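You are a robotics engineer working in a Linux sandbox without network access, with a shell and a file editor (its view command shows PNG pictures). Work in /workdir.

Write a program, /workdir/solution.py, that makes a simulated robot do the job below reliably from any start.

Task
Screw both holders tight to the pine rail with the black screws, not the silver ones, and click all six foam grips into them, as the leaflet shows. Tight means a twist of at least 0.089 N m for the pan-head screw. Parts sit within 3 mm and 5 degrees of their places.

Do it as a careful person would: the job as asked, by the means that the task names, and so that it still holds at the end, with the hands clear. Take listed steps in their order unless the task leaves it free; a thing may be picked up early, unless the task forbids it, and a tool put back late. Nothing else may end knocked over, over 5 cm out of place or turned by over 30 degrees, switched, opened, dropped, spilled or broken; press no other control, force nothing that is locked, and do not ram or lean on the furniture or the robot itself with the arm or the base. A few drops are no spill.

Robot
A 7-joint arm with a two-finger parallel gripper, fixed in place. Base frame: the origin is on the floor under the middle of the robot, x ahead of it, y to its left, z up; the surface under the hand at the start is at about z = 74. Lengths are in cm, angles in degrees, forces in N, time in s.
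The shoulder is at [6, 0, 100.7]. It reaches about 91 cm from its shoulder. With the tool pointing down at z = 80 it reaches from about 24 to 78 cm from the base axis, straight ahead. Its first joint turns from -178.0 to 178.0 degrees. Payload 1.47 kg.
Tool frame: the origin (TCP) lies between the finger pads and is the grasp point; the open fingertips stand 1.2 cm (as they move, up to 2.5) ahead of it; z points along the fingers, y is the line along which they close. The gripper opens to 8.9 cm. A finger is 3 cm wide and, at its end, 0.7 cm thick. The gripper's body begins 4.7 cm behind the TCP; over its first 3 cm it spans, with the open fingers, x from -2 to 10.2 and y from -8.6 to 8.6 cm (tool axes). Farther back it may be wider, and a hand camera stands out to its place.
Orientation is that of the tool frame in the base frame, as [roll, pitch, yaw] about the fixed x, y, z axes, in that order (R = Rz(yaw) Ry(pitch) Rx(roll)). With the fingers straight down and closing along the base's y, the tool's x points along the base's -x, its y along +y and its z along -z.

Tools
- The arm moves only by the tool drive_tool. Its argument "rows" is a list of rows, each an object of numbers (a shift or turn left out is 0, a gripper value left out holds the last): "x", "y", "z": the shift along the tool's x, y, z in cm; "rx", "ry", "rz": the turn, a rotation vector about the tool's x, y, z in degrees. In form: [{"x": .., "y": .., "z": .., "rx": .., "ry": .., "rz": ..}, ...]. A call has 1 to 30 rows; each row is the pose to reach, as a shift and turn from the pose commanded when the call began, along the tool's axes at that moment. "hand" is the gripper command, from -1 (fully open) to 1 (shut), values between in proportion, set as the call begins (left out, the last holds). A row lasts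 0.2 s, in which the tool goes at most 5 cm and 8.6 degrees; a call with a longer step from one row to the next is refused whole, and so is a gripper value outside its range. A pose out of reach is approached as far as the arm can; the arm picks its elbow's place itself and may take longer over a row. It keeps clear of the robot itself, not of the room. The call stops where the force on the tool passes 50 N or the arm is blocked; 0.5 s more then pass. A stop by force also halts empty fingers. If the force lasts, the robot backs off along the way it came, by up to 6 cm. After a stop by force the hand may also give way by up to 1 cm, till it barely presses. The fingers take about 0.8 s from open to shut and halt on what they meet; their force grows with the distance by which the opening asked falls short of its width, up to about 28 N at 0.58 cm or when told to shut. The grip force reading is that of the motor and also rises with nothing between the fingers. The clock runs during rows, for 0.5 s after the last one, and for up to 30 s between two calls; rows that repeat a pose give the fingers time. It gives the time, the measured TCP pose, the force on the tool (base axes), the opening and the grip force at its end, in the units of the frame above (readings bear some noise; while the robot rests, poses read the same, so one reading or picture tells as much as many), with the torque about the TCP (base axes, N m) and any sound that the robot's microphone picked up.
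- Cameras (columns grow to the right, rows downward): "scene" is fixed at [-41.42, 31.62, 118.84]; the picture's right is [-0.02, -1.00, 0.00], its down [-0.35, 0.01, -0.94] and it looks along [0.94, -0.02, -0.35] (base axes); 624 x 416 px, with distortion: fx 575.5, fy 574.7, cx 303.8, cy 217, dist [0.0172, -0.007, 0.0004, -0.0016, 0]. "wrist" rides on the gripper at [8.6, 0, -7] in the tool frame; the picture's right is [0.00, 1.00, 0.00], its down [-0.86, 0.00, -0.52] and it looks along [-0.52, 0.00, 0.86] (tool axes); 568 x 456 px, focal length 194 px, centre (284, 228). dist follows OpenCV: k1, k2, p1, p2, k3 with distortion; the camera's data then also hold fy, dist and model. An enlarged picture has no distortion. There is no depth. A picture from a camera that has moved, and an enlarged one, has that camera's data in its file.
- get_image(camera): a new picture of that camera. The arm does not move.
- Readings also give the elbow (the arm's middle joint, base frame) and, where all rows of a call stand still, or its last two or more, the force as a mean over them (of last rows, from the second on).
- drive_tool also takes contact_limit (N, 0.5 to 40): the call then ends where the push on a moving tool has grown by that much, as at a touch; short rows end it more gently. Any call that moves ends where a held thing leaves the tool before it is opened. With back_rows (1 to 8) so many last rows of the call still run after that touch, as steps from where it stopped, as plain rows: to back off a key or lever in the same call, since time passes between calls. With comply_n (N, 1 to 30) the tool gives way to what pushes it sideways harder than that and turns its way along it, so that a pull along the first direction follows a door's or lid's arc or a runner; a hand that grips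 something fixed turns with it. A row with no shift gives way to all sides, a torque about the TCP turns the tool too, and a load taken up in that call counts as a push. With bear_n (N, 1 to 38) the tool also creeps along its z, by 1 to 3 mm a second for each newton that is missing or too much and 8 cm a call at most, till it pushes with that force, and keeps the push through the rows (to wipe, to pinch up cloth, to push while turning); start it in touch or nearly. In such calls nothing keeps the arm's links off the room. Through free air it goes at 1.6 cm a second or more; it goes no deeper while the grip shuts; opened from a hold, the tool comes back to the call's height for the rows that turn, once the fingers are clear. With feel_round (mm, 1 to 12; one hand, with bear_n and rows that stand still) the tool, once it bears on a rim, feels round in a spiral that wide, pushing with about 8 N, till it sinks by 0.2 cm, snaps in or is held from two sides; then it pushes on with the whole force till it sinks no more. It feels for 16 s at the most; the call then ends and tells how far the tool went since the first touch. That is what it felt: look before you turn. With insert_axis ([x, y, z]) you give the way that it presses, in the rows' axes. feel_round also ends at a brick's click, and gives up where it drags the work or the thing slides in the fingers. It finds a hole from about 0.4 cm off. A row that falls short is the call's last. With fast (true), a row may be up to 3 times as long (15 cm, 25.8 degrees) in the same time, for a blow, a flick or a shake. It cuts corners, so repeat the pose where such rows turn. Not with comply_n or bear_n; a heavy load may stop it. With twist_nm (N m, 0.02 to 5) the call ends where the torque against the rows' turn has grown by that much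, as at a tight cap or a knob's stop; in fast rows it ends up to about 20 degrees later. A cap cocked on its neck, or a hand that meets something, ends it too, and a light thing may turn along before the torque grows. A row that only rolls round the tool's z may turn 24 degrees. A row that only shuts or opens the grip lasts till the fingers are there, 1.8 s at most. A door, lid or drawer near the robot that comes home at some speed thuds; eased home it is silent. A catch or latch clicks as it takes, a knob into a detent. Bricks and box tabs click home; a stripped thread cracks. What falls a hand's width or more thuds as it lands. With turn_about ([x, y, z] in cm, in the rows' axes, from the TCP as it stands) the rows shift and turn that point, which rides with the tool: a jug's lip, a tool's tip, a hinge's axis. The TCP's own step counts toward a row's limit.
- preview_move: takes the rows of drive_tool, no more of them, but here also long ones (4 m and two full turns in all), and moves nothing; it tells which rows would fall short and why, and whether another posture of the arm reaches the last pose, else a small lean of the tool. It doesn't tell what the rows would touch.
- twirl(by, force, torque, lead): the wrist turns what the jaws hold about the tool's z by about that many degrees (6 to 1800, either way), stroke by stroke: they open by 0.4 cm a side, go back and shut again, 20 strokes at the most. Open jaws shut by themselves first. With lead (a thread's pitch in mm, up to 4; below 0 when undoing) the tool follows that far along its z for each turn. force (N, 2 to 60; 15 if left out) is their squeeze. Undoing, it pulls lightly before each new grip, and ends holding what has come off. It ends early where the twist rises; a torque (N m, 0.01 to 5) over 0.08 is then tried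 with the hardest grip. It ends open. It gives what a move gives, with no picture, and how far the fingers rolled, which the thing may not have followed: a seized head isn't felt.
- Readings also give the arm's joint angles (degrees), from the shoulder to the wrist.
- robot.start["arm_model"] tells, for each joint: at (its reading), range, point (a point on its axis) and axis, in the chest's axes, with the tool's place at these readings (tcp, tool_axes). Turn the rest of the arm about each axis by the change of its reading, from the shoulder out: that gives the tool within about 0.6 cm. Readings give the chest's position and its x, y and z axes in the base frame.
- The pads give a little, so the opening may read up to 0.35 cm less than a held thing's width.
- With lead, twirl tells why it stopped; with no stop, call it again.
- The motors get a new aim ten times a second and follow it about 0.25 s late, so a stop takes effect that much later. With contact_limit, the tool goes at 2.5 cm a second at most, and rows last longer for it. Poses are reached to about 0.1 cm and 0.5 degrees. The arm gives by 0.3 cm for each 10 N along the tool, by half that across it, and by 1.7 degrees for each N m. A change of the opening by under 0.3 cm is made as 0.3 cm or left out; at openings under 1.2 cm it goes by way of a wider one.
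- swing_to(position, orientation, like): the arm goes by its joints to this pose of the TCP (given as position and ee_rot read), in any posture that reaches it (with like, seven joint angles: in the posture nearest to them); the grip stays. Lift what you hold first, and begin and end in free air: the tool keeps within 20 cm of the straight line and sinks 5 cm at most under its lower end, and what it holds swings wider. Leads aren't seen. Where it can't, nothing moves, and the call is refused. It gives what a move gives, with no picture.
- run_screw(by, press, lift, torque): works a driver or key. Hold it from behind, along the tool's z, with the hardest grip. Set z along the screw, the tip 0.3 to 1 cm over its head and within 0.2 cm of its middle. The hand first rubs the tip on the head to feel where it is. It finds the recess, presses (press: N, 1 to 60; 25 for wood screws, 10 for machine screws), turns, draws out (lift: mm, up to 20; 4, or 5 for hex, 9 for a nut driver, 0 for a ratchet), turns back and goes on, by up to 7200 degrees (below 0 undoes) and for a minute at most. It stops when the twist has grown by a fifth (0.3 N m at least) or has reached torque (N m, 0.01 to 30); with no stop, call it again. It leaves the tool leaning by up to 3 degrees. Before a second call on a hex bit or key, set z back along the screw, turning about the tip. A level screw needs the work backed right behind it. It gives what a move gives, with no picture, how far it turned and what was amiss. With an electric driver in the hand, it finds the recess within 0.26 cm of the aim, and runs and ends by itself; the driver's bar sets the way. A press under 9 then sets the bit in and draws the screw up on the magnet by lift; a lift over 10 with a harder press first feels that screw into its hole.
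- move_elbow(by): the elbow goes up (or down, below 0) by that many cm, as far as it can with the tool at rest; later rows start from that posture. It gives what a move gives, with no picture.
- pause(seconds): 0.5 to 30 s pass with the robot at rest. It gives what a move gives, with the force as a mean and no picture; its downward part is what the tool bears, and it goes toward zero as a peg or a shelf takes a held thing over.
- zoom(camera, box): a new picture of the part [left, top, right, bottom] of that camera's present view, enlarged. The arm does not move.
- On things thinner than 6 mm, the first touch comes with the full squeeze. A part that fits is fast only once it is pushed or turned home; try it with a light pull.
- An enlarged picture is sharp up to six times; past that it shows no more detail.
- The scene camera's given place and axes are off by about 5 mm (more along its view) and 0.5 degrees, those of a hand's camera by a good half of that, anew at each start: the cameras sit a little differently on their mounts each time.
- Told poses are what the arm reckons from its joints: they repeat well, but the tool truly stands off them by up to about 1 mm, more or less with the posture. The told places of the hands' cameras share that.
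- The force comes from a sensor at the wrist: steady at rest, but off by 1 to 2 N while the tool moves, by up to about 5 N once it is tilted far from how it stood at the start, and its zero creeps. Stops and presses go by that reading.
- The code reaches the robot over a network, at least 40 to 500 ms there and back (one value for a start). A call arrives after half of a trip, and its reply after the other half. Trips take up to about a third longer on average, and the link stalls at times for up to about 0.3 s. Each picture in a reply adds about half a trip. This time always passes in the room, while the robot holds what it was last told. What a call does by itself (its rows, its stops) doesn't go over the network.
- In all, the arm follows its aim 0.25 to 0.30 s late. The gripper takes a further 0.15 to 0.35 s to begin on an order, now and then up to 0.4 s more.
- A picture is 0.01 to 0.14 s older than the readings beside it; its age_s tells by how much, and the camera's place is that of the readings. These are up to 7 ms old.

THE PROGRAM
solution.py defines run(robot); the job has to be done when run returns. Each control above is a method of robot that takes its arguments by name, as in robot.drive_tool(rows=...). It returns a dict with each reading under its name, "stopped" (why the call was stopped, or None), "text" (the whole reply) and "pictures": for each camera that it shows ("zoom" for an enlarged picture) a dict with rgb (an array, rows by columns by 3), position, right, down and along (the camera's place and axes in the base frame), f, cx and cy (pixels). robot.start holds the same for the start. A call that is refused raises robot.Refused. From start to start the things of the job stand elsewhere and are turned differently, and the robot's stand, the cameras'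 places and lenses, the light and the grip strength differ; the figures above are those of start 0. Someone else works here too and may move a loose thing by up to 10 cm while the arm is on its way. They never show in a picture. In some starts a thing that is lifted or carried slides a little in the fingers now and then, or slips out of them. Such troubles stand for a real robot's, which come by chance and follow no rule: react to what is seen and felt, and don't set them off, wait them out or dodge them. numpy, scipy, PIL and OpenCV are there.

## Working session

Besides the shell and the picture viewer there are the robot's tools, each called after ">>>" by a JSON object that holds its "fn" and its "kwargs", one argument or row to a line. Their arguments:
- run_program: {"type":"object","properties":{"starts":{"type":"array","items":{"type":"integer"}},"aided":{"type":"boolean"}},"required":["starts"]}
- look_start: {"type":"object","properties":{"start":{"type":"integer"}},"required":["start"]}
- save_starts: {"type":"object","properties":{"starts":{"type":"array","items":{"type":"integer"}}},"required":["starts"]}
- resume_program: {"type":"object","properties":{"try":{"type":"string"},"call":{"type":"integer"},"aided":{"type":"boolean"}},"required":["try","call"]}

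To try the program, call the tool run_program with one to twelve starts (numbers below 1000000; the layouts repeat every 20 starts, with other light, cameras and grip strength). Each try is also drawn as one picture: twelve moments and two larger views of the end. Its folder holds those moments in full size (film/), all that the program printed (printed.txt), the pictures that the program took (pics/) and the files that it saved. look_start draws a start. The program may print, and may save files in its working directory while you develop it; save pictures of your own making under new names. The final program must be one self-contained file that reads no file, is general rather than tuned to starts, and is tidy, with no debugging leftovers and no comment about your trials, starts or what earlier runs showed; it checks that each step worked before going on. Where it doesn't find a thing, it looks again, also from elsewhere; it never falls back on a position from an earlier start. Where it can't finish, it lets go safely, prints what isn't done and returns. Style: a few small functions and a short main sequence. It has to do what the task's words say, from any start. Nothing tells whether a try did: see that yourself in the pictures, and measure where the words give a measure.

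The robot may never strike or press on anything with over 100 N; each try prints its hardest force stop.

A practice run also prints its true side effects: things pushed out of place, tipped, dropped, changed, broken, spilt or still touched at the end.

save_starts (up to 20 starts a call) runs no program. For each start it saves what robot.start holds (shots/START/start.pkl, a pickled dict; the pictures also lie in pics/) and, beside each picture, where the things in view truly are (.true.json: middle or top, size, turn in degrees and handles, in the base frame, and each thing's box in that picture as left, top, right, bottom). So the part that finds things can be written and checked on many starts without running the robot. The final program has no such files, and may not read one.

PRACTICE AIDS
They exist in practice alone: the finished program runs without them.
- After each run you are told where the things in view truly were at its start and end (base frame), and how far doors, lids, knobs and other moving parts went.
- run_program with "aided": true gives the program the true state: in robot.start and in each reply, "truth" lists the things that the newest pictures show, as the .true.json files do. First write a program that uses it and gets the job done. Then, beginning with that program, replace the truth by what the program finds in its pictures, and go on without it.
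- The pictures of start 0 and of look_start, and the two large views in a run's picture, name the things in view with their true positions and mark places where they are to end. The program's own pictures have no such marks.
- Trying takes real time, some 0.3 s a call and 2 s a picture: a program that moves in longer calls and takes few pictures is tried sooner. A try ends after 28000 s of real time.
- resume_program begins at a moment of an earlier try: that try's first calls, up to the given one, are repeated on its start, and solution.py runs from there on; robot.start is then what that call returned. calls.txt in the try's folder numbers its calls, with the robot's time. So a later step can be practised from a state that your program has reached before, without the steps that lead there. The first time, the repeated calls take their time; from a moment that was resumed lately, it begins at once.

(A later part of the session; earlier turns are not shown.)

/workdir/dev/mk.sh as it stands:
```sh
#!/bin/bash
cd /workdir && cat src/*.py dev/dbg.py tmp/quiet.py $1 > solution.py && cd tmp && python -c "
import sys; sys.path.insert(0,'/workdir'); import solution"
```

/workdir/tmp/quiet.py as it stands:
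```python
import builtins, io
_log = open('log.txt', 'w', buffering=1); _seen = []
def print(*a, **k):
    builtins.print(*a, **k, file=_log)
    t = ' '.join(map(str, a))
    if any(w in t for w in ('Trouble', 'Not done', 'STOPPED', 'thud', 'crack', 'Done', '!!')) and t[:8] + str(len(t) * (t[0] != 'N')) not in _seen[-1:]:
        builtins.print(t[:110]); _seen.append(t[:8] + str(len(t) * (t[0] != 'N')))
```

>>> {"fn": "run_program", "kwargs": {
  "starts": [207,209,210,211,213,214,216,217,218,219,220,221]
}}

```text
start 207: the program ran to its end; ended at 1439 s after 819 calls; force stops 0; side effects: none; picture: runs/127_start207/film.png
truly, at the start (base frame, cm): three-slot holder middle [38.1, 15.5, 77.0], turned -93.0 degrees; three-slot holder middle [53.8, 1.0, 77.0], turned 155.0 degrees; foam grip middle [34.9, 50.8, 75.3], turned -52.0 degrees; foam grip middle [30.3, 43.5, 75.3], turned 151.0 degrees; foam grip middle [24.8, 49.6, 75.3], turned 39.0 degrees; foam grip middle [45.9, 48.9, 75.3], turned -19.0 degrees; foam grip middle [37.6, 60.3, 75.3], turned 19.0 degrees; foam grip middle [57.7, 34.7, 75.3], turned -44.0 degrees; pan-head screw middle [58.5, 8.7, 74.4], turned 66.0 degrees; pan-head screw middle [60.2, -12.0, 74.3], turned 175.0 degrees; rack top rail middle [59.6, 21.0, 75.9], turned -45.0 degrees; boxed screw middle [23.3, 34.3, 74.7], turned -147.0 degrees; boxed screw middle [21.4, 32.4, 74.7], turned 85.0 degrees; screw carton middle [20.7, 34.4, 74.8], turned -41.0 degrees; boxed screw middle [20.2, 36.6, 74.7], turned -88.0 degrees; boxed screw middle [18.5, 34.9, 74.7], turned -102.0 degrees
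truly, at the end (base frame, cm): three-slot holder middle [51.3, 29.1, 80.5], turned -45.0 degrees; three-slot holder middle [67.6, 12.8, 80.5], turned 135.0 degrees; foam grip middle [63.9, 16.5, 81.2], turned 135.0 degrees; foam grip middle [55.0, 25.4, 81.2], turned -45.0 degrees; foam grip middle [71.2, 9.2, 81.2], turned 135.0 degrees; foam grip middle [51.3, 29.1, 81.2], turned -45.0 degrees; foam grip middle [67.6, 12.8, 81.2], turned 135.0 degrees; foam grip middle [47.7, 32.8, 81.2], turned 135.0 degrees; pan-head screw middle [44.8, 35.7, 77.4], turned 104.0 degrees; pan-head screw middle [61.1, 19.4, 77.4], turned 107.0 degrees; pan-head screw middle [57.9, 22.5, 77.4], turned -80.0 degrees; rack top rail middle [59.5, 21.0, 75.9], turned -45.0 degrees; leaflet middle [79.9, 37.6, 87.3], turned -58.0 degrees; screw block middle [72.7, -13.3, 75.1], turned -45.0 degrees; electric cross screwdriver middle [90.7, 1.2, 89.9], turned -73.0 degrees; way bar (green end pushed in: it drives in; red: o middle [90.3, 1.1, 84.8], slid to 0.5 (shut -0.5, open 0.5)
truly, parts that move: way bar (green end pushed in: it drives in; red: o slides from -5 (shut) to 5 (open) mm: 5 at the start, 5 to 5 on the way, 5 at the end; electric cross screwdriver shaft turns from 0 (shut) to 360 (open) degrees: 0 at the start, -9020.6 to 0 on the way, -9020.6 at the end

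start 209: the program ran to its end; ended at 1714 s after 941 calls; force stops 0; side effects: none; picture: runs/127_start209/film.png
truly, at the start (base frame, cm): three-slot holder middle [21.8, 35.4, 77.0], turned 120.0 degrees; three-slot holder middle [53.0, 2.9, 77.0], turned -33.0 degrees; foam grip middle [18.8, 55.4, 75.3], turned -64.0 degrees; foam grip middle [19.3, 68.5, 75.3], turned 152.0 degrees; foam grip middle [27.0, 81.7, 75.3], turned -75.0 degrees; foam grip middle [31.5, 76.1, 75.3], turned -17.0 degrees; foam grip middle [12.9, 62.9, 75.3], turned -56.0 degrees; foam grip middle [8.2, 68.7, 75.3], turned 26.0 degrees; pan-head screw middle [71.4, 1.4, 74.3], turned -53.0 degrees; pan-head screw middle [43.3, 27.8, 74.3], turned 177.0 degrees; pan-head screw middle [42.4, 21.6, 74.3], turned -77.0 degrees; boxed screw middle [4.4, 56.2, 74.7], turned -102.0 degrees; boxed screw middle [7.2, 53.6, 74.7], turned 85.0 degrees; screw carton middle [6.6, 55.6, 74.8], turned -41.0 degrees; boxed screw middle [6.0, 57.9, 74.7], turned -88.0 degrees; boxed screw middle [9.1, 55.5, 74.7], turned -147.0 degrees
truly, at the end (base frame, cm): three-slot holder middle [37.2, 50.4, 80.5], turned 135.0 degrees; three-slot holder middle [53.5, 34.0, 80.5], turned -45.0 degrees; foam grip middle [33.5, 54.0, 81.2], turned 135.0 degrees; foam grip middle [37.2, 50.4, 81.2], turned -45.0 degrees; foam grip middle [53.5, 34.0, 81.2], turned -45.0 degrees; foam grip middle [40.9, 46.7, 81.2], turned -45.0 degrees; foam grip middle [49.8, 37.7, 81.2], turned -45.0 degrees; foam grip middle [57.2, 30.3, 81.2], turned -45.0 degrees; pan-head screw middle [46.9, 40.6, 77.4], turned 133.0 degrees; pan-head screw middle [60.1, 27.5, 77.4], turned -119.0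 degrees; pan-head screw middle [43.8, 43.8, 77.4], turned -34.0 degrees; rack top rail middle [45.4, 42.2, 75.9], turned -45.0 degrees; leaflet middle [55.0, 61.2, 87.3], turned -45.0 degrees; electric cross screwdriver middle [73.0, 20.0, 89.9], turned -22.0 degrees; way bar (green end pushed in: it drives in; red: o middle [72.8, 19.6, 84.8], slid to 0.5 (shut -0.5, open 0.5); screw block middle [58.5, 7.9, 75.1], turned -45.0 degrees
truly, parts that move: way bar (green end pushed in: it drives in; red: o slides from -5 (shut) to 5 (open) mm: 5 at the start, 5 to 5 on the way, 5 at the end; electric cross screwdriver shaft turns from 0 (shut) to 360 (open) degrees: 0 at the start, -9010.5 to 0 on the way, -9010.5 at the end
Trouble: a holder has been moved.
Trouble: the screw is not in the fingers as it should be.

start 210: the program ran to its end; ended at 2010 s after 975 calls; force stops 0; side effects: none; picture: runs/127_start210/film.png
truly, at the start (base frame, cm): three-slot holder middle [24.1, 33.4, 77.0], turned -168.0 degrees; three-slot holder middle [39.5, 12.7, 77.0], turned -46.0 degrees; foam grip middle [50.4, 45.4, 75.3], turned 53.0 degrees; foam grip middle [30.7, 61.2, 75.3], turned 134.0 degrees; foam grip middle [23.3, 68.3, 75.3], turned -46.0 degrees; foam grip middle [23.7, 53.1, 75.3], turned 138.0 degrees; foam grip middle [37.9, 63.4, 75.3], turned -58.0 degrees; foam grip middle [41.8, 21.2, 75.3], turned -23.0 degrees; pan-head screw middle [81.2, -6.1, 74.3], turned 29.0 degrees; pan-head screw middle [70.2, -3.3, 74.3], turned 125.0 degrees; pan-head screw middle [49.9, 16.7, 74.3], turned -31.0 degrees; pan-head screw middle [54.3, 6.4, 74.3], turned -23.0 degrees; boxed screw middle [11.4, 42.0, 74.7], turned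 -102.0 degrees; boxed screw middle [13.1, 43.7, 74.7], turned -88.0 degrees; boxed screw middle [14.3, 39.4, 74.7], turned 85.0 degrees; screw carton middle [13.6, 41.5, 74.8], turned -41.0 degrees
truly, at the end (base frame, cm): three-slot holder middle [44.3, 36.2, 80.5], turned 135.0 degrees; three-slot holder middle [60.5, 19.9, 80.5], turned -45.0 degrees; foam grip middle [40.6, 39.8, 81.2], turned -45.0 degrees; foam grip middle [60.5, 19.9, 81.2], turned -45.0 degrees; foam grip middle [64.2, 16.3, 81.2], turned 135.0 degrees; foam grip middle [48.0, 32.5, 81.2], turned -45.0 degrees; foam grip middle [56.8, 23.6, 81.2], turned -45.0 degrees; foam grip middle [44.3, 36.2, 81.2], turned -45.0 degrees; pan-head screw middle [54.0, 26.5, 77.4], turned 96.0 degrees; pan-head screw middle [50.9, 29.6, 77.4], turned -55.0 degrees; rack top rail middle [52.4, 28.0, 75.9], turned -45.0 degrees; electric cross screwdriver middle [80.1, 8.4, 89.9], turned -27.0 degrees; way bar (green end pushed in: it drives in; red: o middle [80.0, 7.9, 84.8], slid to 0.5 (shut -0.5, open 0.5); leaflet middle [74.6, 41.6, 87.3], turned -43.0 degrees; screw block middle [65.6, -6.2, 75.1], turned -45.0 degrees; electric cross screwdriver shaft middle [80.4, 8.3, 79.5], turned to -23328.9 degrees (shut 0.0, open 360.0)
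truly, parts that move: way bar (green end pushed in: it drives in; red: o slides from -5 (shut) to 5 (open) mm: 5 at the start, 5 to 5 on the way, 5 at the end; electric cross screwdriver shaft turns from 0 (shut) to 360 (open) degrees: 0 at the start, -23328.9 to 0 on the way, -23328.9 at the end
Trouble: stopped in row 17: the held thing left the tool; the commanded pose is now the measured one.
Trouble: stopped in row 28: the held thing left the tool; the commanded pose is now the measured one.
Trouble: stopped in row 1: the held thing left the tool; the commanded pose is now the measured one.

start 211: the program ran to its end; ended at 1568 s after 877 calls; force stops 0; side effects: none; picture: runs/127_start211/film.png
truly, at the start (base frame, cm): three-slot holder middle [40.9, 25.6, 77.0], turned -42.0 degrees; three-slot holder middle [55.7, 7.4, 77.0], turned 6.0 degrees; foam grip middle [37.7, 60.2, 75.3], turned -104.0 degrees; foam grip middle [42.3, 53.2, 75.3], turned -104.0 degrees; foam grip middle [37.4, 43.4, 75.3], turned -120.0 degrees; foam grip middle [40.2, 33.2, 75.3], turned -133.0 degrees; foam grip middle [40.4, 15.8, 75.3], turned 116.0 degrees; foam grip middle [68.1, 34.2, 75.3], turned 105.0 degrees; pan-head screw middle [60.8, -5.7, 74.3], turned 150.0 degrees; pan-head screw middle [70.5, -14.2, 74.3], turned -16.0 degrees; pan-head screw middle [64.9, -9.3, 74.3], turned -159.0 degrees; pan-head screw middle [65.9, 12.1, 74.7], turned -107.0 degrees; boxed screw middle [23.7, 40.2, 74.7], turned -88.0 degrees; boxed screw middle [22.0, 38.5, 74.7], turned -102.0 degrees; boxed screw middle [24.9, 35.9, 74.7], turned 85.0 degrees; boxed screw middle [26.8, 37.8, 74.7], turned -147.0 degrees
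truly, at the end (base frame, cm): three-slot holder middle [54.9, 32.6, 80.5], turned -45.0 degrees; three-slot holder middle [71.1, 16.4, 80.5], turned 135.0 degrees; foam grip middle [74.8, 12.7, 81.2], turned 135.0 degrees; foam grip middle [71.1, 16.4, 81.2], turned 136.0 degrees; foam grip middle [67.5, 20.1, 81.2], turned 135.0 degrees; foam grip middle [51.3, 36.3, 81.2], turned 135.0 degrees; foam grip middle [58.6, 28.9, 81.2], turned 135.0 degrees; foam grip middle [54.9, 32.6, 81.2], turned -45.0 degrees; pan-head screw middle [61.5, 26.1, 77.4], turned -90.0 degrees; pan-head screw middle [64.6, 22.9, 77.4], turned 127.0 degrees; rack top rail middle [63.0, 24.5, 75.9], turned -45.0 degrees; screw block middle [76.2, -9.8, 75.1], turned -45.0 degrees; leaflet middle [76.8, 47.9, 87.3], turned -39.0 degrees; boxed screw middle [26.8, 37.8, 74.7], turned -147.0 degrees; electric cross screwdriver middle [91.2, -6.2, 89.9], turned -19.0 degrees; boxed screw middle [24.9, 35.9, 74.7], turned 85.0 degrees
truly, parts that move: way bar (green end pushed in: it drives in; red: o slides from -5 (shut) to 5 (open) mm: 5 at the start, 5 to 5 on the way, 5 at the end; electric cross screwdriver shaft turns from 0 (shut) to 360 (open) degrees: 0 at the start, -8962.5 to 0 on the way, -8962.4 at the end
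Trouble: stopped in row 3: the held thing left the tool; the commanded pose is now the measured one.
Trouble: stopped in row 1: the held thing left the tool; the commanded pose is now the measured one.

start 213: the program ran to its end; ended at 950 s after 579 calls; force stops 0; side effects: none; picture: runs/127_start213/film.png
truly, at the start (base frame, cm): three-slot holder middle [26.0, 39.5, 77.0], turned 177.0 degrees; three-slot holder middle [41.1, 19.5, 77.0], turned 101.0 degrees; foam grip middle [9.6, 56.8, 75.3], turned 31.0 degrees; foam grip middle [33.7, 57.4, 75.3], turned -130.0 degrees; foam grip middle [29.4, 61.0, 75.3], turned -49.0 degrees; foam grip middle [37.5, 63.9, 75.3], turned 177.0 degrees; foam grip middle [54.7, 46.4, 75.3], turned -59.0 degrees; foam grip middle [26.3, 71.8, 75.3], turned -48.0 degrees; pan-head screw middle [54.3, 12.2, 74.3], turned 115.0 degrees; pan-head screw middle [64.9, -8.7, 74.3], turned -75.0 degrees; pan-head screw middle [67.4, -13.3, 74.3], turned -88.0 degrees; pan-head screw middle [63.0, 10.0, 74.3], turned 55.0 degrees; rack top rail middle [52.5, 35.1, 75.9], turned -45.0 degrees; leaflet middle [73.0, 52.1, 87.3], turned -56.0 degrees; boxed screw middle [16.2, 48.4, 74.7], turned -147.0 degrees; boxed screw middle [14.3, 46.5, 74.7], turned 85.0 degrees
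truly, at the end (base frame, cm): three-slot holder middle [44.4, 43.2, 80.5], turned 135.0 degrees; three-slot holder middle [60.6, 26.9, 80.5], turned 135.0 degrees; foam grip middle [9.6, 56.8, 75.3], turned 31.0 degrees; foam grip middle [33.7, 57.4, 75.3], turned -130.0 degrees; foam grip middle [29.4, 61.0, 75.3], turned -49.0 degrees; foam grip middle [37.5, 63.9, 75.3], turned 177.0 degrees; foam grip middle [54.7, 46.4, 75.3], turned -59.0 degrees; foam grip middle [26.3, 71.8, 75.3], turned -48.0 degrees; pan-head screw middle [54.1, 33.5, 77.4], turned 88.0 degrees; pan-head screw middle [67.2, 20.3, 77.4], turned -111.0 degrees; pan-head screw middle [51.0, 36.6, 77.4], turned -90.0 degrees; rack top rail middle [52.5, 35.1, 75.9], turned -45.0 degrees; electric cross screwdriver middle [52.7, 15.1, 76.2], turned 45.0 degrees; way bar (green end pushed in: it drives in; red: o middle [56.3, 11.5, 76.9], slid to 0.5 (shut -0.5, open 0.5); electric cross screwdriver shaft middle [60.0, 7.7, 76.5], turned to -20163.0 degrees (shut 0.0, open 360.0); leaflet middle [73.0, 52.1, 87.3], turned -56.0 degrees
truly, parts that move: way bar (green end pushed in: it drives in; red: o slides from -5 (shut) to 5 (open) mm: 5 at the start, 5 to 5 on the way, 5 at the end; electric cross screwdriver shaft turns from 0 (shut) to 360 (open) degrees: 0 at the start, -20163 to 0 on the way, -20163 at the end
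Trouble: stopped in row 10: the held thing left the tool; the commanded pose is now the measured one.
Trouble: the hand finds no free way.
Trouble: the hand finds no free way.
Trouble: the hand finds no free way.
Trouble: the hand finds no free way.
Trouble: the hand finds no free way.
Trouble: the hand finds no free way.
Trouble: the hand finds no free way.
Trouble: the hand finds no free way.
Trouble: the hand finds no free way.
Trouble: the hand finds no free way.
Trouble: the hand finds no free way.
Trouble: the hand finds no free way.
Not done: put driver back
Not done: fit foam 0 -5.2
Not done: fit foam 0 0.0
Not done: fit foam 0 5.2
Not done: fit foam 1 -5.2
Not done: fit foam 1 0.0
Not done: fit foam 1 5.2
Not done: secure foams

start 214: the program ran to its end; ended at 1621 s after 873 calls; force stops 0; side effects: none; picture: runs/127_start214/film.png
truly, at the start (base frame, cm): three-slot holder middle [32.9, 24.7, 77.0], turned 112.0 degrees; three-slot holder middle [49.8, 7.4, 77.0], turned -52.0 degrees; foam grip middle [30.1, 44.6, 75.3], turned 104.0 degrees; foam grip middle [24.5, 60.6, 75.3], turned -23.0 degrees; foam grip middle [28.5, 52.9, 75.3], turned -117.0 degrees; foam grip middle [56.4, 51.6, 75.3], turned 129.0 degrees; foam grip middle [21.4, 55.7, 75.3], turned -37.0 degrees; foam grip middle [38.7, 53.1, 75.3], turned 86.0 degrees; boxed screw middle [15.0, 38.5, 74.7], turned -102.0 degrees; boxed screw middle [16.6, 40.2, 74.7], turned -88.0 degrees; screw carton middle [17.2, 38.0, 74.8], turned -41.0 degrees; folded teal t-shirt middle [-1.1, 66.4, 77.1], turned -44.0 degrees; folded teal t-shirt middle [-1.2, 66.9, 75.0], turned -46.0 degrees
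truly, at the end (base frame, cm): three-slot holder middle [47.8, 32.7, 80.5], turned 135.0 degrees; three-slot holder middle [64.1, 16.4, 80.5], turned -45.0 degrees; foam grip middle [44.1, 36.3, 81.2], turned 135.0 degrees; foam grip middle [67.8, 12.7, 81.2], turned 135.0 degrees; foam grip middle [60.4, 20.1, 81.2], turned -45.0 degrees; foam grip middle [47.8, 32.7, 81.2], turned 135.0 degrees; foam grip middle [64.1, 16.4, 81.2], turned 135.0 degrees; foam grip middle [51.5, 29.0, 81.2], turned -45.0 degrees; pan-head screw middle [57.5, 22.9, 77.4], turned 66.0 degrees; pan-head screw middle [54.4, 26.0, 77.4], turned 120.0 degrees; rack top rail middle [56.0, 24.5, 75.9], turned -45.0 degrees; screw block middle [69.2, -9.8, 75.1], turned -45.0 degrees; leaflet middle [80.6, 39.1, 87.3], turned -44.0 degrees; electric cross screwdriver middle [88.2, 3.5, 89.9], turned -78.0 degrees; boxed screw middle [19.7, 37.8, 74.7], turned -147.0 degrees; boxed screw middle [17.8, 35.9, 74.7], turned 85.0 degrees
truly, parts that move: way bar (green end pushed in: it drives in; red: o slides from -5 (shut) to 5 (open) mm: 5 at the start, 5 to 5 on the way, 5 at the end; electric cross screwdriver shaft turns from 0 (shut) to 360 (open) degrees: 0 at the start, -9071.8 to 0 on the way, -9071.8 at the end
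Trouble: the screw is not in the fingers as it should be.

start 216: the program ran to its end; ended at 1628 s after 837 calls; force stops 0; side effects: none; picture: runs/127_start216/film.png
truly, at the start (base frame, cm): three-slot holder middle [40.9, 15.6, 77.0], turned 0.0 degrees; three-slot holder middle [54.6, -0.4, 77.0], turned 160.0 degrees; foam grip middle [35.7, 28.6, 75.3], turned 13.0 degrees; foam grip middle [36.8, 59.0, 75.3], turned -72.0 degrees; foam grip middle [38.0, 49.3, 75.3], turned 11.0 degrees; foam grip middle [45.0, 52.2, 75.3], turned 22.0 degrees; foam grip middle [55.3, 46.2, 75.3], turned -53.0 degrees; foam grip middle [18.6, 50.7, 75.3], turned 53.0 degrees; pan-head screw middle [69.6, -2.7, 74.3], turned -18.0 degrees; pan-head screw middle [64.0, -12.2, 74.3], turned -39.0 degrees; boxed screw middle [20.2, 36.6, 74.7], turned -88.0 degrees; folded teal t-shirt middle [2.5, 62.9, 77.1], turned -44.0 degrees; boxed screw middle [18.5, 34.9, 74.7], turned -102.0 degrees; screw carton middle [20.7, 34.4, 74.8], turned -41.0 degrees; boxed screw middle [23.3, 34.3, 74.7], turned -147.0 degrees; boxed screw middle [21.4, 32.4, 74.7], turned 85.0 degrees
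truly, at the end (base frame, cm): three-slot holder middle [51.4, 29.1, 80.5], turned -45.0 degrees; three-slot holder middle [67.6, 12.9, 80.5], turned 135.0 degrees; foam grip middle [47.7, 32.8, 81.2], turned 135.0 degrees; foam grip middle [67.6, 12.9, 81.2], turned 135.0 degrees; foam grip middle [63.9, 16.5, 81.2], turned 135.0 degrees; foam grip middle [55.0, 25.5, 81.2], turned -45.0 degrees; foam grip middle [51.4, 29.1, 81.2], turned -46.0 degrees; foam grip middle [71.3, 9.2, 81.2], turned 135.0 degrees; pan-head screw middle [61.0, 19.4, 77.4], turned 37.0 degrees; pan-head screw middle [57.9, 22.5, 77.4], turned -121.0 degrees; rack top rail middle [59.5, 21.0, 75.9], turned -45.0 degrees; leaflet middle [79.9, 30.9, 87.3], turned -49.0 degrees; screw block middle [72.7, -13.3, 75.1], turned -45.0 degrees; boxed screw middle [23.3, 34.3, 74.7], turned -147.0 degrees; boxed screw middle [21.4, 32.4, 74.7], turned 85.0 degrees
truly, parts that move: way bar (green end pushed in: it drives in; red: o slides from -5 (shut) to 5 (open) mm: 5 at the start, 5 to 5 on the way, 5 at the end; electric cross screwdriver shaft turns from 0 (shut) to 360 (open) degrees: 0 at the start, -9036.3 to 0 on the way, -9036.3 at the end

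start 217: the program ran to its end; ended at 2043 s after 1253 calls; force stops 0; side effects: none; picture: runs/127_start217/film.png
truly, at the start (base frame, cm): three-slot holder middle [36.3, -19.9, 77.0], turned 0.0 degrees; three-slot holder middle [15.0, -39.3, 77.0], turned -115.0 degrees; foam grip middle [52.2, -13.8, 75.3], turned 99.0 degrees; foam grip middle [71.9, -18.2, 75.3], turned -14.0 degrees; foam grip middle [63.6, -11.6, 75.3], turned -158.0 degrees; foam grip middle [69.8, -31.7, 75.3], turned 135.0 degrees; foam grip middle [61.4, -32.9, 75.3], turned 89.0 degrees; foam grip middle [73.2, -27.2, 75.3], turned 167.0 degrees; pan-head screw middle [-6.7, -51.4, 74.3], turned 126.0 degrees; pan-head screw middle [0.9, -65.5, 74.3], turned 121.0 degrees; pan-head screw middle [15.5, -51.1, 74.3], turned 92.0 degrees; boxed screw middle [49.1, -4.4, 74.7], turned 168.0 degrees; boxed screw middle [46.5, -7.2, 74.7], turned -5.0 degrees; screw carton middle [48.6, -6.6, 74.8], turned -131.0 degrees; boxed screw middle [50.8, -6.0, 74.7], turned -178.0 degrees; boxed screw middle [48.4, -9.2, 74.7], turned 123.0 degrees
truly, at the end (base frame, cm): three-slot holder middle [43.3, -37.3, 80.5], turned 45.0 degrees; three-slot holder middle [27.1, -53.5, 80.5], turned -135.0 degrees; foam grip middle [43.3, -37.3, 81.2], turned 44.0 degrees; foam grip middle [23.4, -57.2, 81.2], turned -135.0 degrees; foam grip middle [27.1, -53.5, 81.2], turned -135.0 degrees; foam grip middle [39.6, -40.9, 81.2], turned -135.0 degrees; foam grip middle [47.0, -33.6, 81.2], turned -135.0 degrees; foam grip middle [30.7, -49.8, 81.2], turned -135.0 degrees; pan-head screw middle [33.6, -46.9, 77.4], turned 36.0 degrees; pan-head screw middle [36.7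, -43.8, 77.4], turned 64.0 degrees; pan-head screw middle [49.9, -30.7, 77.4], turned 19.0 degrees; pan-head screw middle [20.4, -60.1, 77.4], turned -175.0 degrees; rack top rail middle [35.1, -45.4, 75.9], turned -135.0 degrees; screw block middle [0.8, -58.5, 75.1], turned -135.0 degrees; leaflet middle [59.1, -60.3, 87.3], turned -126.0 degrees; boxed screw middle [48.4, -9.2, 74.7], turned 123.0 degrees
truly, parts that move: way bar (green end pushed in: it drives in; red: o slides from -5 (shut) to 5 (open) mm: 5 at the start, 5 to 5 on the way, 5 at the end; electric cross screwdriver shaft turns from 0 (shut) to 360 (open) degrees: 0 at the start, -8978.7 to 0 on the way, -8978.7 at the end
Trouble: stopped in row 3: the force on the tool changed by as much as was asked; the commanded pose now lies on the row's line, as far along as the tool got.
Trouble: stopped in row 11: the held thing left the tool; the commanded pose is now the measured one.
Trouble: stopped in row 6: the held thing left the tool; the commanded pose is now the measured one.
Trouble: stopped in row 11: the held thing left the tool; the commanded pose is now the measured one.
Trouble: stopped in row 2: the held thing left the tool; the commanded pose is now the measured one.
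Trouble: the foam grip does not sink into its place.

start 218: the program ran to its end; ended at 1608 s after 879 calls; force stops 0; side effects: none; picture: runs/127_start218/film.png
truly, at the start (base frame, cm): three-slot holder middle [18.8, 69.6, 77.0], turned -138.0 degrees; three-slot holder middle [43.8, 22.0, 77.0], turned -78.0 degrees; foam grip middle [30.4, 63.3, 75.3], turned 69.0 degrees; foam grip middle [22.1, 57.5, 75.3], turned 175.0 degrees; foam grip middle [36.9, 72.1, 75.3], turned 129.0 degrees; foam grip middle [52.6, 64.8, 75.3], turned -57.0 degrees; foam grip middle [31.6, 39.5, 75.3], turned -24.0 degrees; foam grip middle [22.9, 42.8, 75.3], turned -65.0 degrees; pan-head screw middle [60.6, -6.5, 74.3], turned -86.0 degrees; rack top rail middle [52.5, 35.1, 75.9], turned -45.0 degrees; leaflet middle [75.1, 40.9, 87.3], turned -51.0 degrees; electric cross screwdriver middle [78.4, 6.9, 89.9], turned -46.0 degrees; boxed screw middle [16.2, 48.4, 74.7], turned -147.0 degrees; boxed screw middle [14.3, 46.5, 74.7], turned 85.0 degrees
truly, at the end (base frame, cm): three-slot holder middle [60.6, 27.0, 80.5], turned 135.0 degrees; three-slot holder middle [44.3, 43.2, 80.5], turned -45.0 degrees; foam grip middle [56.9, 30.6, 81.2], turned -45.0 degrees; foam grip middle [60.6, 27.0, 81.2], turned -45.0 degrees; foam grip middle [64.3, 23.3, 81.2], turned 135.0 degrees; foam grip middle [48.0, 39.5, 81.2], turned -45.0 degrees; foam grip middle [40.7, 46.9, 81.2], turned 135.0 degrees; foam grip middle [44.3, 43.2, 81.2], turned -45.0 degrees; pan-head screw middle [50.9, 36.7, 77.4], turned -123.0 degrees; pan-head screw middle [54.0, 33.6, 77.4], turned 133.0 degrees; rack top rail middle [52.5, 35.1, 75.9], turned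 -45.0 degrees; leaflet middle [75.1, 40.9, 87.3], turned -51.0 degrees; electric cross screwdriver middle [78.0, 7.0, 89.9], turned -45.0 degrees; screw block middle [65.6, 0.8, 75.1], turned -45.0 degrees; way bar (green end pushed in: it drives in; red: o middle [77.8, 6.6, 84.8], slid to 0.5 (shut -0.5, open 0.5); boxed screw middle [16.2, 48.4, 74.7], turned -147.0 degrees
truly, parts that move: way bar (green end pushed in: it drives in; red: o slides from -5 (shut) to 5 (open) mm: 5 at the start, 5 to 5 on the way, 5 at the end; electric cross screwdriver shaft turns from 0 (shut) to 360 (open) degrees: 0 at the start, -8978.8 to 0 on the way, -8978.8 at the end
Trouble: a holder is not where it was seen.

start 219: the program ran to its end; ended at 1741 s after 977 calls; force stops 0; side effects: none; picture: runs/127_start219/film.png
truly, at the start (base frame, cm): three-slot holder middle [44.6, 11.7, 77.0], turned -142.0 degrees; three-slot holder middle [53.8, 0.4, 77.0], turned 96.0 degrees; foam grip middle [22.8, 46.1, 75.3], turned -123.0 degrees; foam grip middle [49.0, 49.2, 75.3], turned -56.0 degrees; foam grip middle [31.6, 22.7, 75.3], turned 65.0 degrees; foam grip middle [22.9, 59.7, 75.3], turned -177.0 degrees; foam grip middle [57.9, 39.0, 75.3], turned 121.0 degrees; foam grip middle [29.1, 35.8, 75.3], turned -59.0 degrees; screw block middle [69.2, -9.8, 75.1], turned -45.0 degrees; electric cross screwdriver middle [85.0, -0.1, 89.9], turned -34.0 degrees; way bar (green end pushed in: it drives in; red: o middle [84.8, -0.4, 84.8], slid to 0.5 (shut -0.5, open 0.5)
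truly, at the end (base frame, cm): three-slot holder middle [47.8, 32.7, 80.5], turned -45.0 degrees; three-slot holder middle [64.1, 16.4, 80.5], turned 135.0 degrees; foam grip middle [64.1, 16.4, 81.2], turned 135.0 degrees; foam grip middle [44.1, 36.4, 81.2], turned 135.0 degrees; foam grip middle [51.5, 29.0, 81.2], turned 135.0 degrees; foam grip middle [67.7, 12.8, 81.2], turned 135.0 degrees; foam grip middle [47.8, 32.7, 81.2], turned 135.0 degrees; foam grip middle [60.4, 20.1, 81.2], turned -45.0 degrees; pan-head screw middle [57.5, 23.0, 77.4], turned 110.0 degrees; pan-head screw middle [54.4, 26.1, 77.4], turned -90.0 degrees; rack top rail middle [56.0, 24.5, 75.9], turned -45.0 degrees; electric cross screwdriver middle [84.8, -0.1, 89.9], turned -33.0 degrees; screw block middle [69.2, -9.8, 75.1], turned -45.0 degrees; leaflet middle [76.9, 41.1, 87.3], turned -43.0 degrees; boxed screw middle [19.7, 37.8, 74.7], turned -147.0 degrees; boxed screw middle [17.8, 35.9, 74.7], turned 85.0 degrees
truly, parts that move: way bar (green end pushed in: it drives in; red: o slides from -5 (shut) to 5 (open) mm: 5 at the start, 5 to 5 on the way, 5 at the end; electric cross screwdriver shaft turns from 0 (shut) to 360 (open) degrees: 0 at the start, -8896 to 0 on the way, -8896 at the end
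Trouble: the screw is not in the fingers as it should be.

start 220: the program ran to its end; ended at 1704 s after 1019 calls; force stops 0; side effects: none; picture: runs/127_start220/film.png
truly, at the start (base frame, cm): three-slot holder middle [35.6, 22.0, 77.0], turned -33.0 degrees; three-slot holder middle [53.5, 1.1, 77.0], turned -88.0 degrees; foam grip middle [34.1, 44.5, 75.3], turned 52.0 degrees; foam grip middle [30.5, 54.1, 75.3], turned -176.0 degrees; foam grip middle [20.9, 54.9, 75.3], turned 51.0 degrees; foam grip middle [57.0, 49.4, 75.3], turned -62.0 degrees; foam grip middle [48.2, 50.4, 75.3], turned 104.0 degrees; foam grip middle [37.4, 50.3, 75.3], turned 106.0 degrees; pan-head screw middle [76.5, -9.3, 74.3], turned -127.0 degrees; pan-head screw middle [72.2, -6.0, 74.3], turned 178.0 degrees; rack top rail middle [59.6, 21.0, 75.9], turned -45.0 degrees; screw block middle [72.7, -13.3, 75.1], turned -45.0 degrees
truly, at the end (base frame, cm): three-slot holder middle [51.4, 29.0, 80.5], turned -45.0 degrees; three-slot holder middle [67.6, 12.8, 80.5], turned -45.0 degrees; foam grip middle [55.1, 25.4, 81.2], turned -44.0 degrees; foam grip middle [67.6, 12.8, 81.2], turned 135.0 degrees; foam grip middle [71.3, 9.1, 81.2], turned -45.0 degrees; foam grip middle [51.4, 29.0, 81.2], turned -45.0 degrees; foam grip middle [47.7, 32.7, 81.2], turned 135.0 degrees; foam grip middle [64.0, 16.4, 81.2], turned 135.0 degrees; pan-head screw middle [44.8, 35.7, 77.4], turned -38.0 degrees; pan-head screw middle [61.1, 19.4, 77.4], turned 133.0 degrees; pan-head screw middle [58.0, 22.5, 77.4], turned -92.0 degrees; rack top rail middle [59.5, 21.0, 75.9], turned -45.0 degrees; screw block middle [72.7, -13.3, 75.1], turned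 -45.0 degrees; leaflet middle [81.9, 37.1, 87.3], turned -36.0 degrees; electric cross screwdriver middle [88.8, -6.1, 89.9], turned -15.0 degrees; boxed screw middle [23.3, 34.3, 74.7], turned -147.0 degrees
truly, parts that move: way bar (green end pushed in: it drives in; red: o slides from -5 (shut) to 5 (open) mm: 5 at the start, 5 to 5 on the way, 5 at the end; electric cross screwdriver shaft turns from 0 (shut) to 360 (open) degrees: 0 at the start, -9005.8 to 0 on the way, -9005.8 at the end
Trouble: stopped in row 3: the held thing left the tool; the commanded pose is now the measured one.
Trouble: stopped in row 18: the held thing left the tool; the commanded pose is now the measured one.
Trouble: stopped in row 8: the held thing left the tool; the commanded pose is now the measured one.

start 221: the program ran to its end; ended at 1571 s after 848 calls; force stops 0; side effects: none; picture: runs/127_start221/film.png
truly, at the start (base frame, cm): three-slot holder middle [26.2, 31.8, 77.0], turned -53.0 degrees; three-slot holder middle [39.4, 31.9, 77.0], turned 129.0 degrees; foam grip middle [11.0, 62.4, 75.3], turned 130.0 degrees; foam grip middle [31.0, 66.1, 75.3], turned 146.0 degrees; foam grip middle [51.7, 49.0, 75.3], turned 110.0 degrees; foam grip middle [37.4, 60.7, 75.3], turned -138.0 degrees; foam grip middle [25.5, 71.4, 75.3], turned -171.0 degrees; foam grip middle [23.8, 61.9, 75.3], turned 165.0 degrees; pan-head screw middle [54.4, 7.6, 74.4], turned -102.0 degrees; rack top rail middle [52.5, 35.1, 75.9], turned -45.0 degrees; boxed screw middle [16.2, 48.4, 74.7], turned -147.0 degrees; boxed screw middle [14.3, 46.5, 74.7], turned 85.0 degrees; screw carton middle [13.6, 48.6, 74.8], turned -41.0 degrees; leaflet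 middle [68.9, 52.8, 87.3], turned -44.0 degrees; boxed screw middle [13.1, 50.8, 74.7], turned -88.0 degrees; boxed screw middle [11.4, 49.1, 74.7], turned -102.0 degrees
truly, at the end (base frame, cm): three-slot holder middle [60.5, 27.0, 80.5], turned -45.0 degrees; three-slot holder middle [44.3, 43.2, 80.5], turned 135.0 degrees; foam grip middle [64.2, 23.3, 81.2], turned 135.0 degrees; foam grip middle [48.0, 39.5, 81.2], turned 135.0 degrees; foam grip middle [40.7, 46.9, 81.2], turned 134.0 degrees; foam grip middle [44.3, 43.2, 81.2], turned -45.0 degrees; foam grip middle [60.5, 27.0, 81.2], turned -45.0 degrees; foam grip middle [56.9, 30.7, 81.2], turned -45.0 degrees; pan-head screw middle [54.0, 33.5, 77.4], turned 96.0 degrees; pan-head screw middle [50.9, 36.7, 77.4], turned -121.0 degrees; rack top rail middle [52.5, 35.1, 75.9], turned -45.0 degrees; leaflet middle [68.9, 52.8, 87.3], turned -44.0 degrees; electric cross screwdriver middle [82.5, 22.7, 89.9], turned -12.0 degrees; way bar (green end pushed in: it drives in; red: o middle [82.5, 22.2, 84.8], slid to 0.5 (shut -0.5, open 0.5); screw block middle [65.6, 0.8, 75.1], turned -45.0 degrees; boxed screw middle [16.2, 48.4, 74.7], turned -147.0 degrees
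truly, parts that move: way bar (green end pushed in: it drives in; red: o slides from -5 (shut) to 5 (open) mm: 5 at the start, 5 to 5 on the way, 5 at the end; electric cross screwdriver shaft turns from 0 (shut) to 360 (open) degrees: 0 at the start, -8899.8 to 0 on the way, -8899.8 at the end
```

View /workdir/runs/127_start213/film.png

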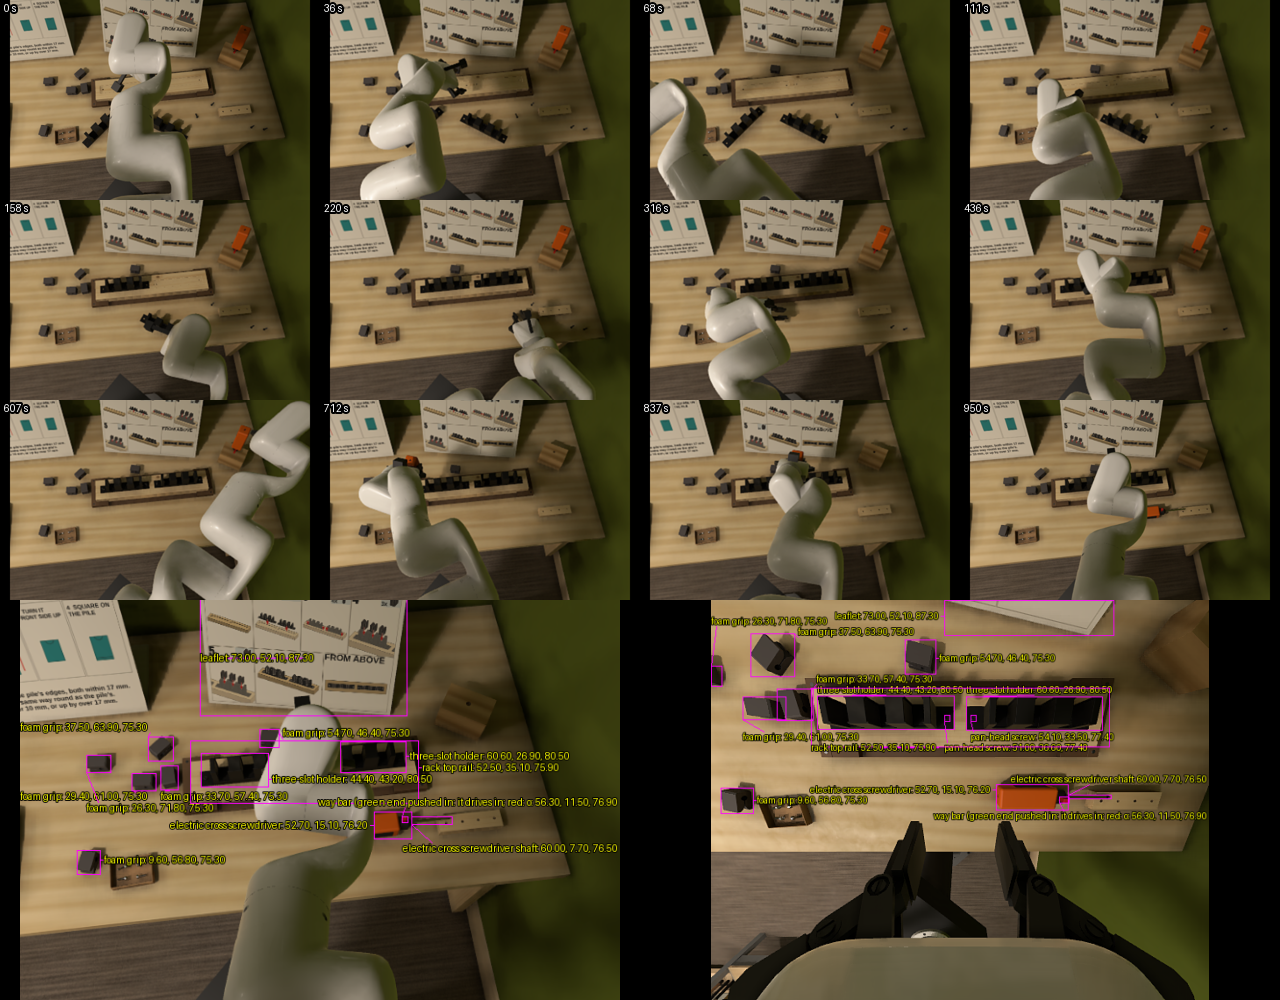

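```bash
cd /workdir; python - <<'E'
import json,glob,numpy as np
for s in (210,213,207):
    L=[l.split() for l in open(f'runs/127_start{s}/calls.txt') if l[0].isdigit()]
    z=[(int(l[0]),float(l[1])) for l in L if l[3] in('zoom','get_image')]
    print(s,[(a[0],b[0]-a[0],round(b[1]-a[1])) for a,b in zip(z,z[1:]) if b[0]-a[0]>17 and b[1]-a[1]>34][:14])
E
grep -c "not tight" runs/1[12]*_start*/log.txt | grep -v ":0"; grep -A32 -m1 "^  touch" runs/121_start94/log.txt | cut -c1-120
```

```text
210 [(438, 18, 48), (461, 25, 59), (513, 18, 42), (536, 20, 52), (648, 20, 48), (760, 27, 56), (826, 20, 50)]
213 [(420, 30, 57), (455, 20, 47), (480, 19, 46), (504, 20, 46)]
207 [(347, 19, 44), (371, 19, 37), (395, 19, 37), (419, 21, 40), (684, 18, 39), (738, 21, 42)]
runs/110_start76/log.txt:2
runs/116_start87/log.txt:1
  touch -0.09 [-0.02 -0.15 -0.1 ]
  touch 0.06 [-0.04  0.03  0.06]
  pressing 0 0.0 [-0.34 -0.4   1.77] [-0.13  0.2  -0.01]
  pressing 1 -0.12 [-1.31 -1.37  6.3 ] [-0.25  0.3  -0.01]
  pressing 2 -0.38 [-1.32 -1.51  7.93] [-0.24  0.27  0.  ]
  pressing 3 -0.68 [-1.   -1.5   8.64] [-0.19  0.18  0.02]
  pressing 4 -0.94 [-0.74 -1.03  8.55] [-0.09  0.13  0.02]
  pressing 5 -1.23 [-0.49 -0.79  8.69] [-0.12  0.14  0.01]
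    432 heard: click
  pressing 6 -1.36 [ 0.27  0.1  10.09] [-0.05 -0.12  0.32]
  press -1.3 [ 0.27  0.1  10.09] 0.34
  ease 1.29 [ 0.27  0.1  10.09] 0.34
  ease 1.3 [0.84 1.14 4.41] -0.01
  ease 1.14 [ 0.67  0.92 -0.82] -0.02
  ease 0.88 [ 0.06  0.05 -0.05] -0.03
  ease 0.53 [ 0.02 -0.12 -0.13] 0.0
  ease 0.23 [0.31 0.28 0.22] -0.03
  ease 0.0 [0.12 0.03 0.24] -0.03
STAGE drive_screw 0 -9.3 call 439 time 684.9 cpu 25
  fit 442 screwd H 0.62 [-0.1  -0.57  0.12] [-2.  0.  0.] err [-0.06  0.09 -0.02] tilt 0 yaw 20
  tip0444 [0.2 0.2] 0.74
  fit 446 holder 1 0.86 [-0.15  0.01  0.  ] [0. 0. 0.] err [ 0.16 -0.13 -0.03] tilt 0 yaw -0
  head0447 [0.02 0.14] 0.45
  touch 0.16 [0.   0.09 0.16]
  pressing 0 0.0 [-0.05 -0.06  1.11] [-0.04  0.03  0.02]
  pressing 1 -0.01 [-0.99 -0.72  6.05] [-0.07  0.2   0.06]
  pressing 2 -0.35 [-1.13 -0.99  7.29] [-0.16  0.14  0.03]
  pressing 3 -0.61 [-1.62 -0.88  8.63] [-0.24  0.18 -0.01]
  pressing 4 -0.9 [-1.38 -0.42  9.01] [-0.23  0.18  0.02]
  pressing 5 -1.19 [-0.54 -0.41  9.05] [-0.19  0.03  0.02]
    456 heard: click
  pressing 6 -1.37 [-0.26 -0.37  9.2 ] [-0.18 -0.07  0.28]
  press -1.21 [-0.26 -0.37  9.2 ] 0.27
```

```bash
cd /workdir && dev/mk.sh; tail -85 runs/127_start213/calls.txt | awk '{printf "%s:%s:%s ", $1,$2,substr($4,1,1)}'; echo; ls runs/127_start213/pics | grep png | tail -32 | tr '\n' ' '
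```

```text
495:787.4:d 496:794.1:d 497:800.8:d 498:802.8:d 499:802.9:z 500:804.0:d 501:804.1:z 502:806.3:d 503:806.4:z 504:806.6:z 505:808.7:d 506:809.7:d 507:811.7:d 508:814.5:d 509:817.4:d 510:820.2:d 511:823.0:d 512:825.8:d 513:828.6:d 514:830.1:d 515:831.5:d 516:832.9:d 517:834.3:d 518:835.8:d 519:837.2:d 520:838.4:d 521:845.1:d 522:851.6:d 523:852.6:d 524:852.7:z 525:853.8:d 526:853.9:z 527:856.1:d 528:856.2:z 529:856.4:z 530:858.5:d 531:859.5:d 532:861.6:d 533:864.5:d 534:867.3:d 535:870.1:d 536:872.9:d 537:875.8:d 538:878.6:d 539:881.4:d 540:882.8:d 541:884.3:d 542:885.7:d 543:887.1:d 544:888.5:d 545:890.0:d 546:891.4:d 547:892.8:d 548:895.0:d 549:896.6:d 550:898.0:d 551:899.7:d 552:901.1:d 553:902.8:d 554:904.2:d 555:905.8:d 556:907.3:d 557:908.9:d 558:910.3:d 559:911.9:d 560:913.3:d 561:915.0:d 562:916.5:d 563:918.1:d 564:919.5:d 565:921.2:d 566:922.6:d 567:924.2:d 568:925.6:d 569:927.3:d 570:929.1:d 571:930.5:d 572:935.7:d 573:936.7:d 574:938.6:d 575:940.6:d 576:943.1:d 577:947.7:d 578:948.8:s 579:950.0:p 
406_zoom.png 409_zoom.png 410_zoom.png 413_zoom.png 415_zoom.png 420_zoom.png 430_zoom.png 431_zoom.png 441_zoom.png 446_zoom.png 449_zoom.png 453_zoom.png 464_zoom.png 466_zoom.png 468_zoom.png 469_zoom.png 500_zoom.png 502_zoom.png 504_zoom.png 505_zoom.png 527_zoom.png 529_zoom.png 531_zoom.png 532_zoom.png 552_zoom.png 554_zoom.png 556_zoom.png 557_zoom.png 578_zoom.png 580_zoom.png 582_zoom.png 583_zoom.png 
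```

>>> {"fn": "run_program", "kwargs": {
  "starts": [213,210],
  "aided": true
}}

```text
start 213: the program ran to its end; ended at 1743 s after 1018 calls; force stops 0; side effects: none; picture: runs/128_start213/film.png
truly, at the start (base frame, cm): three-slot holder middle [26.0, 39.5, 77.0], turned 177.0 degrees; three-slot holder middle [41.1, 19.5, 77.0], turned 101.0 degrees; foam grip middle [9.6, 56.8, 75.3], turned 31.0 degrees; foam grip middle [33.7, 57.4, 75.3], turned -130.0 degrees; foam grip middle [29.4, 61.0, 75.3], turned -49.0 degrees; foam grip middle [37.5, 63.9, 75.3], turned 177.0 degrees; foam grip middle [54.7, 46.4, 75.3], turned -59.0 degrees; foam grip middle [26.3, 71.8, 75.3], turned -48.0 degrees; pan-head screw middle [54.3, 12.2, 74.3], turned 115.0 degrees; pan-head screw middle [64.9, -8.7, 74.3], turned -75.0 degrees; pan-head screw middle [67.4, -13.3, 74.3], turned -88.0 degrees; pan-head screw middle [63.0, 10.0, 74.3], turned 55.0 degrees; rack top rail middle [52.5, 35.1, 75.9], turned -45.0 degrees; leaflet middle [73.0, 52.1, 87.3], turned -56.0 degrees; boxed screw middle [16.2, 48.4, 74.7], turned -147.0 degrees; boxed screw middle [14.3, 46.5, 74.7], turned 85.0 degrees
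truly, at the end (base frame, cm): three-slot holder middle [44.2, 43.3, 80.5], turned 135.0 degrees; three-slot holder middle [60.5, 27.0, 80.5], turned 135.0 degrees; foam grip middle [64.2, 23.3, 81.2], turned 135.0 degrees; foam grip middle [40.6, 46.9, 81.2], turned 134.0 degrees; foam grip middle [56.8, 30.7, 81.2], turned -45.0 degrees; foam grip middle [47.9, 39.6, 81.2], turned -44.0 degrees; foam grip middle [44.2, 43.3, 81.2], turned -45.0 degrees; foam grip middle [60.5, 27.0, 81.2], turned -46.0 degrees; pan-head screw middle [54.0, 33.6, 77.4], turned -21.0 degrees; pan-head screw middle [67.1, 20.4, 77.4], turned -107.0 degrees; pan-head screw middle [50.8, 36.7, 77.4], turned -90.0 degrees; rack top rail middle [52.4, 35.1, 75.9], turned -45.0 degrees; leaflet middle [73.0, 52.1, 87.3], turned -56.0 degrees; screw block middle [65.6, 0.8, 75.1], turned -45.0 degrees; boxed screw middle [16.2, 48.4, 74.7], turned -147.0 degrees; boxed screw middle [14.3, 46.5, 74.7], turned 85.0 degrees
truly, parts that move: way bar (green end pushed in: it drives in; red: o slides from -5 (shut) to 5 (open) mm: 5 at the start, 5 to 5 on the way, 5 at the end; electric cross screwdriver shaft turns from 0 (shut) to 360 (open) degrees: 0 at the start, -8909.6 to 0 on the way, -8909.6 at the end
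    258 STOPPED stopped in row 12: the held thing left the tool; the commanded pose is now the measured one
Trouble: stopped in row 12: the held thing left the tool; the commanded pose is now the measured one.
    316 STOPPED stopped in row 26: the held thing left the tool; the commanded pose is now the measured one
Trouble: stopped in row 26: the held thing left the tool; the commanded pose is now the measured one.
    638 STOPPED stopped in row 5: the held thing left the tool; the commanded pose is now the measured one
    912 STOPPED stopped in row 5: the held thing left the tool; the commanded pose is now the measured one
    913 STOPPED stopped in row 5: the held thing left the tool; the commanded pose is now the measured one
    915 STOPPED stopped in row 5: the held thing left the tool; the commanded pose is now the measured one

start 210: the program ran to its end; ended at 2910 s after 1512 calls; force stops 0; side effects: none; picture: runs/128_start210/film.png
truly, at the start (base frame, cm): three-slot holder middle [24.1, 33.4, 77.0], turned -168.0 degrees; three-slot holder middle [39.5, 12.7, 77.0], turned -46.0 degrees; foam grip middle [50.4, 45.4, 75.3], turned 53.0 degrees; foam grip middle [30.7, 61.2, 75.3], turned 134.0 degrees; foam grip middle [23.3, 68.3, 75.3], turned -46.0 degrees; foam grip middle [23.7, 53.1, 75.3], turned 138.0 degrees; foam grip middle [37.9, 63.4, 75.3], turned -58.0 degrees; foam grip middle [41.8, 21.2, 75.3], turned -23.0 degrees; pan-head screw middle [81.2, -6.1, 74.3], turned 29.0 degrees; pan-head screw middle [70.2, -3.3, 74.3], turned 125.0 degrees; pan-head screw middle [49.9, 16.7, 74.3], turned -31.0 degrees; pan-head screw middle [54.3, 6.4, 74.3], turned -23.0 degrees; boxed screw middle [11.4, 42.0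, 74.7], turned -102.0 degrees; boxed screw middle [13.1, 43.7, 74.7], turned -88.0 degrees; boxed screw middle [14.3, 39.4, 74.7], turned 85.0 degrees; screw carton middle [13.6, 41.5, 74.8], turned -41.0 degrees
truly, at the end (base frame, cm): three-slot holder middle [60.5, 19.9, 80.5], turned 135.0 degrees; three-slot holder middle [44.4, 36.2, 80.5], turned -45.0 degrees; foam grip middle [40.7, 39.9, 81.2], turned -45.0 degrees; foam grip middle [60.5, 19.9, 81.2], turned -45.0 degrees; foam grip middle [64.2, 16.2, 81.2], turned 135.0 degrees; foam grip middle [48.0, 32.5, 81.2], turned -45.0 degrees; foam grip middle [56.9, 23.6, 81.2], turned 135.0 degrees; foam grip middle [44.4, 36.2, 81.2], turned -45.0 degrees; pan-head screw middle [67.1, 13.3, 77.4], turned -128.0 degrees; pan-head screw middle [54.0, 26.5, 77.4], turned 6.0 degrees; pan-head screw middle [50.9, 29.6, 77.4], turned -173.0 degrees; rack top rail middle [52.4, 28.0, 75.9], turned -45.0 degrees; electric cross screwdriver middle [80.1, 8.4, 89.9], turned -28.0 degrees; way bar (green end pushed in: it drives in; red: o middle [80.0, 7.9, 84.8], slid to 0.5 (shut -0.5, open 0.5); leaflet middle [74.6, 41.6, 87.3], turned -43.0 degrees; screw block middle [65.6, -6.2, 75.1], turned -45.0 degrees
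truly, parts that move: way bar (green end pushed in: it drives in; red: o slides from -5 (shut) to 5 (open) mm: 5 at the start, 5 to 5 on the way, 5 at the end; electric cross screwdriver shaft turns from 0 (shut) to 360 (open) degrees: 0 at the start, -21621.3 to 0 on the way, -21621.3 at the end
Trouble: the holder does not sink into its place.
    223 STOPPED stopped in row 6: the held thing left the tool; the commanded pose is now the measured one
Trouble: stopped in row 6: the held thing left the tool; the commanded pose is now the measured one.
Trouble: a holder is not where it was seen.
    359 STOPPED stopped in row 4: the held thing left the tool; the commanded pose is now the measured one
Trouble: stopped in row 4: the held thing left the tool; the commanded pose is now the measured one.
Trouble: the holder has shifted in the fingers.
    600 STOPPED stopped in row 20: the held thing left the tool; the commanded pose is now the measured one
Trouble: stopped in row 20: the held thing left the tool; the commanded pose is now the measured one.
    704 STOPPED stopped in row 12: the held thing left the tool; the commanded pose is now the measured one
Trouble: stopped in row 12: the held thing left the tool; the commanded pose is now the measured one.
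    763 STOPPED stopped in row 8: the held thing left the tool; the commanded pose is now the measured one
Trouble: stopped in row 8: the held thing left the tool; the commanded pose is now the measured one.
  !! not tight
    1051 STOPPED stopped in row 4: the held thing left the tool; the commanded pose is now the measured one
Trouble: stopped in row 4: the held thing left the tool; the commanded pose is now the measured one.
    1155 STOPPED stopped in row 5: the held thing left the tool; the commanded pose is now the measured one
    1157 STOPPED stopped in row 5: the held thing left the tool; the commanded pose is now the measured one
    1195 STOPPED stopped in row 26: the held thing left the tool; the commanded pose is now the measured one
Trouble: stopped in row 26: the held thing left the tool; the commanded pose is now the measured one.
    1250 STOPPED stopped in row 5: the held thing left the tool; the commanded pose is now the measured one
    1252 STOPPED stopped in row 5: the held thing left the tool; the commanded pose is now the measured one
    1413 STOPPED stopped in row 2: the held thing left the tool; the commanded pose is now the measured one
Trouble: stopped in row 2: the held thing left the tool; the commanded pose is now the measured one.
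```

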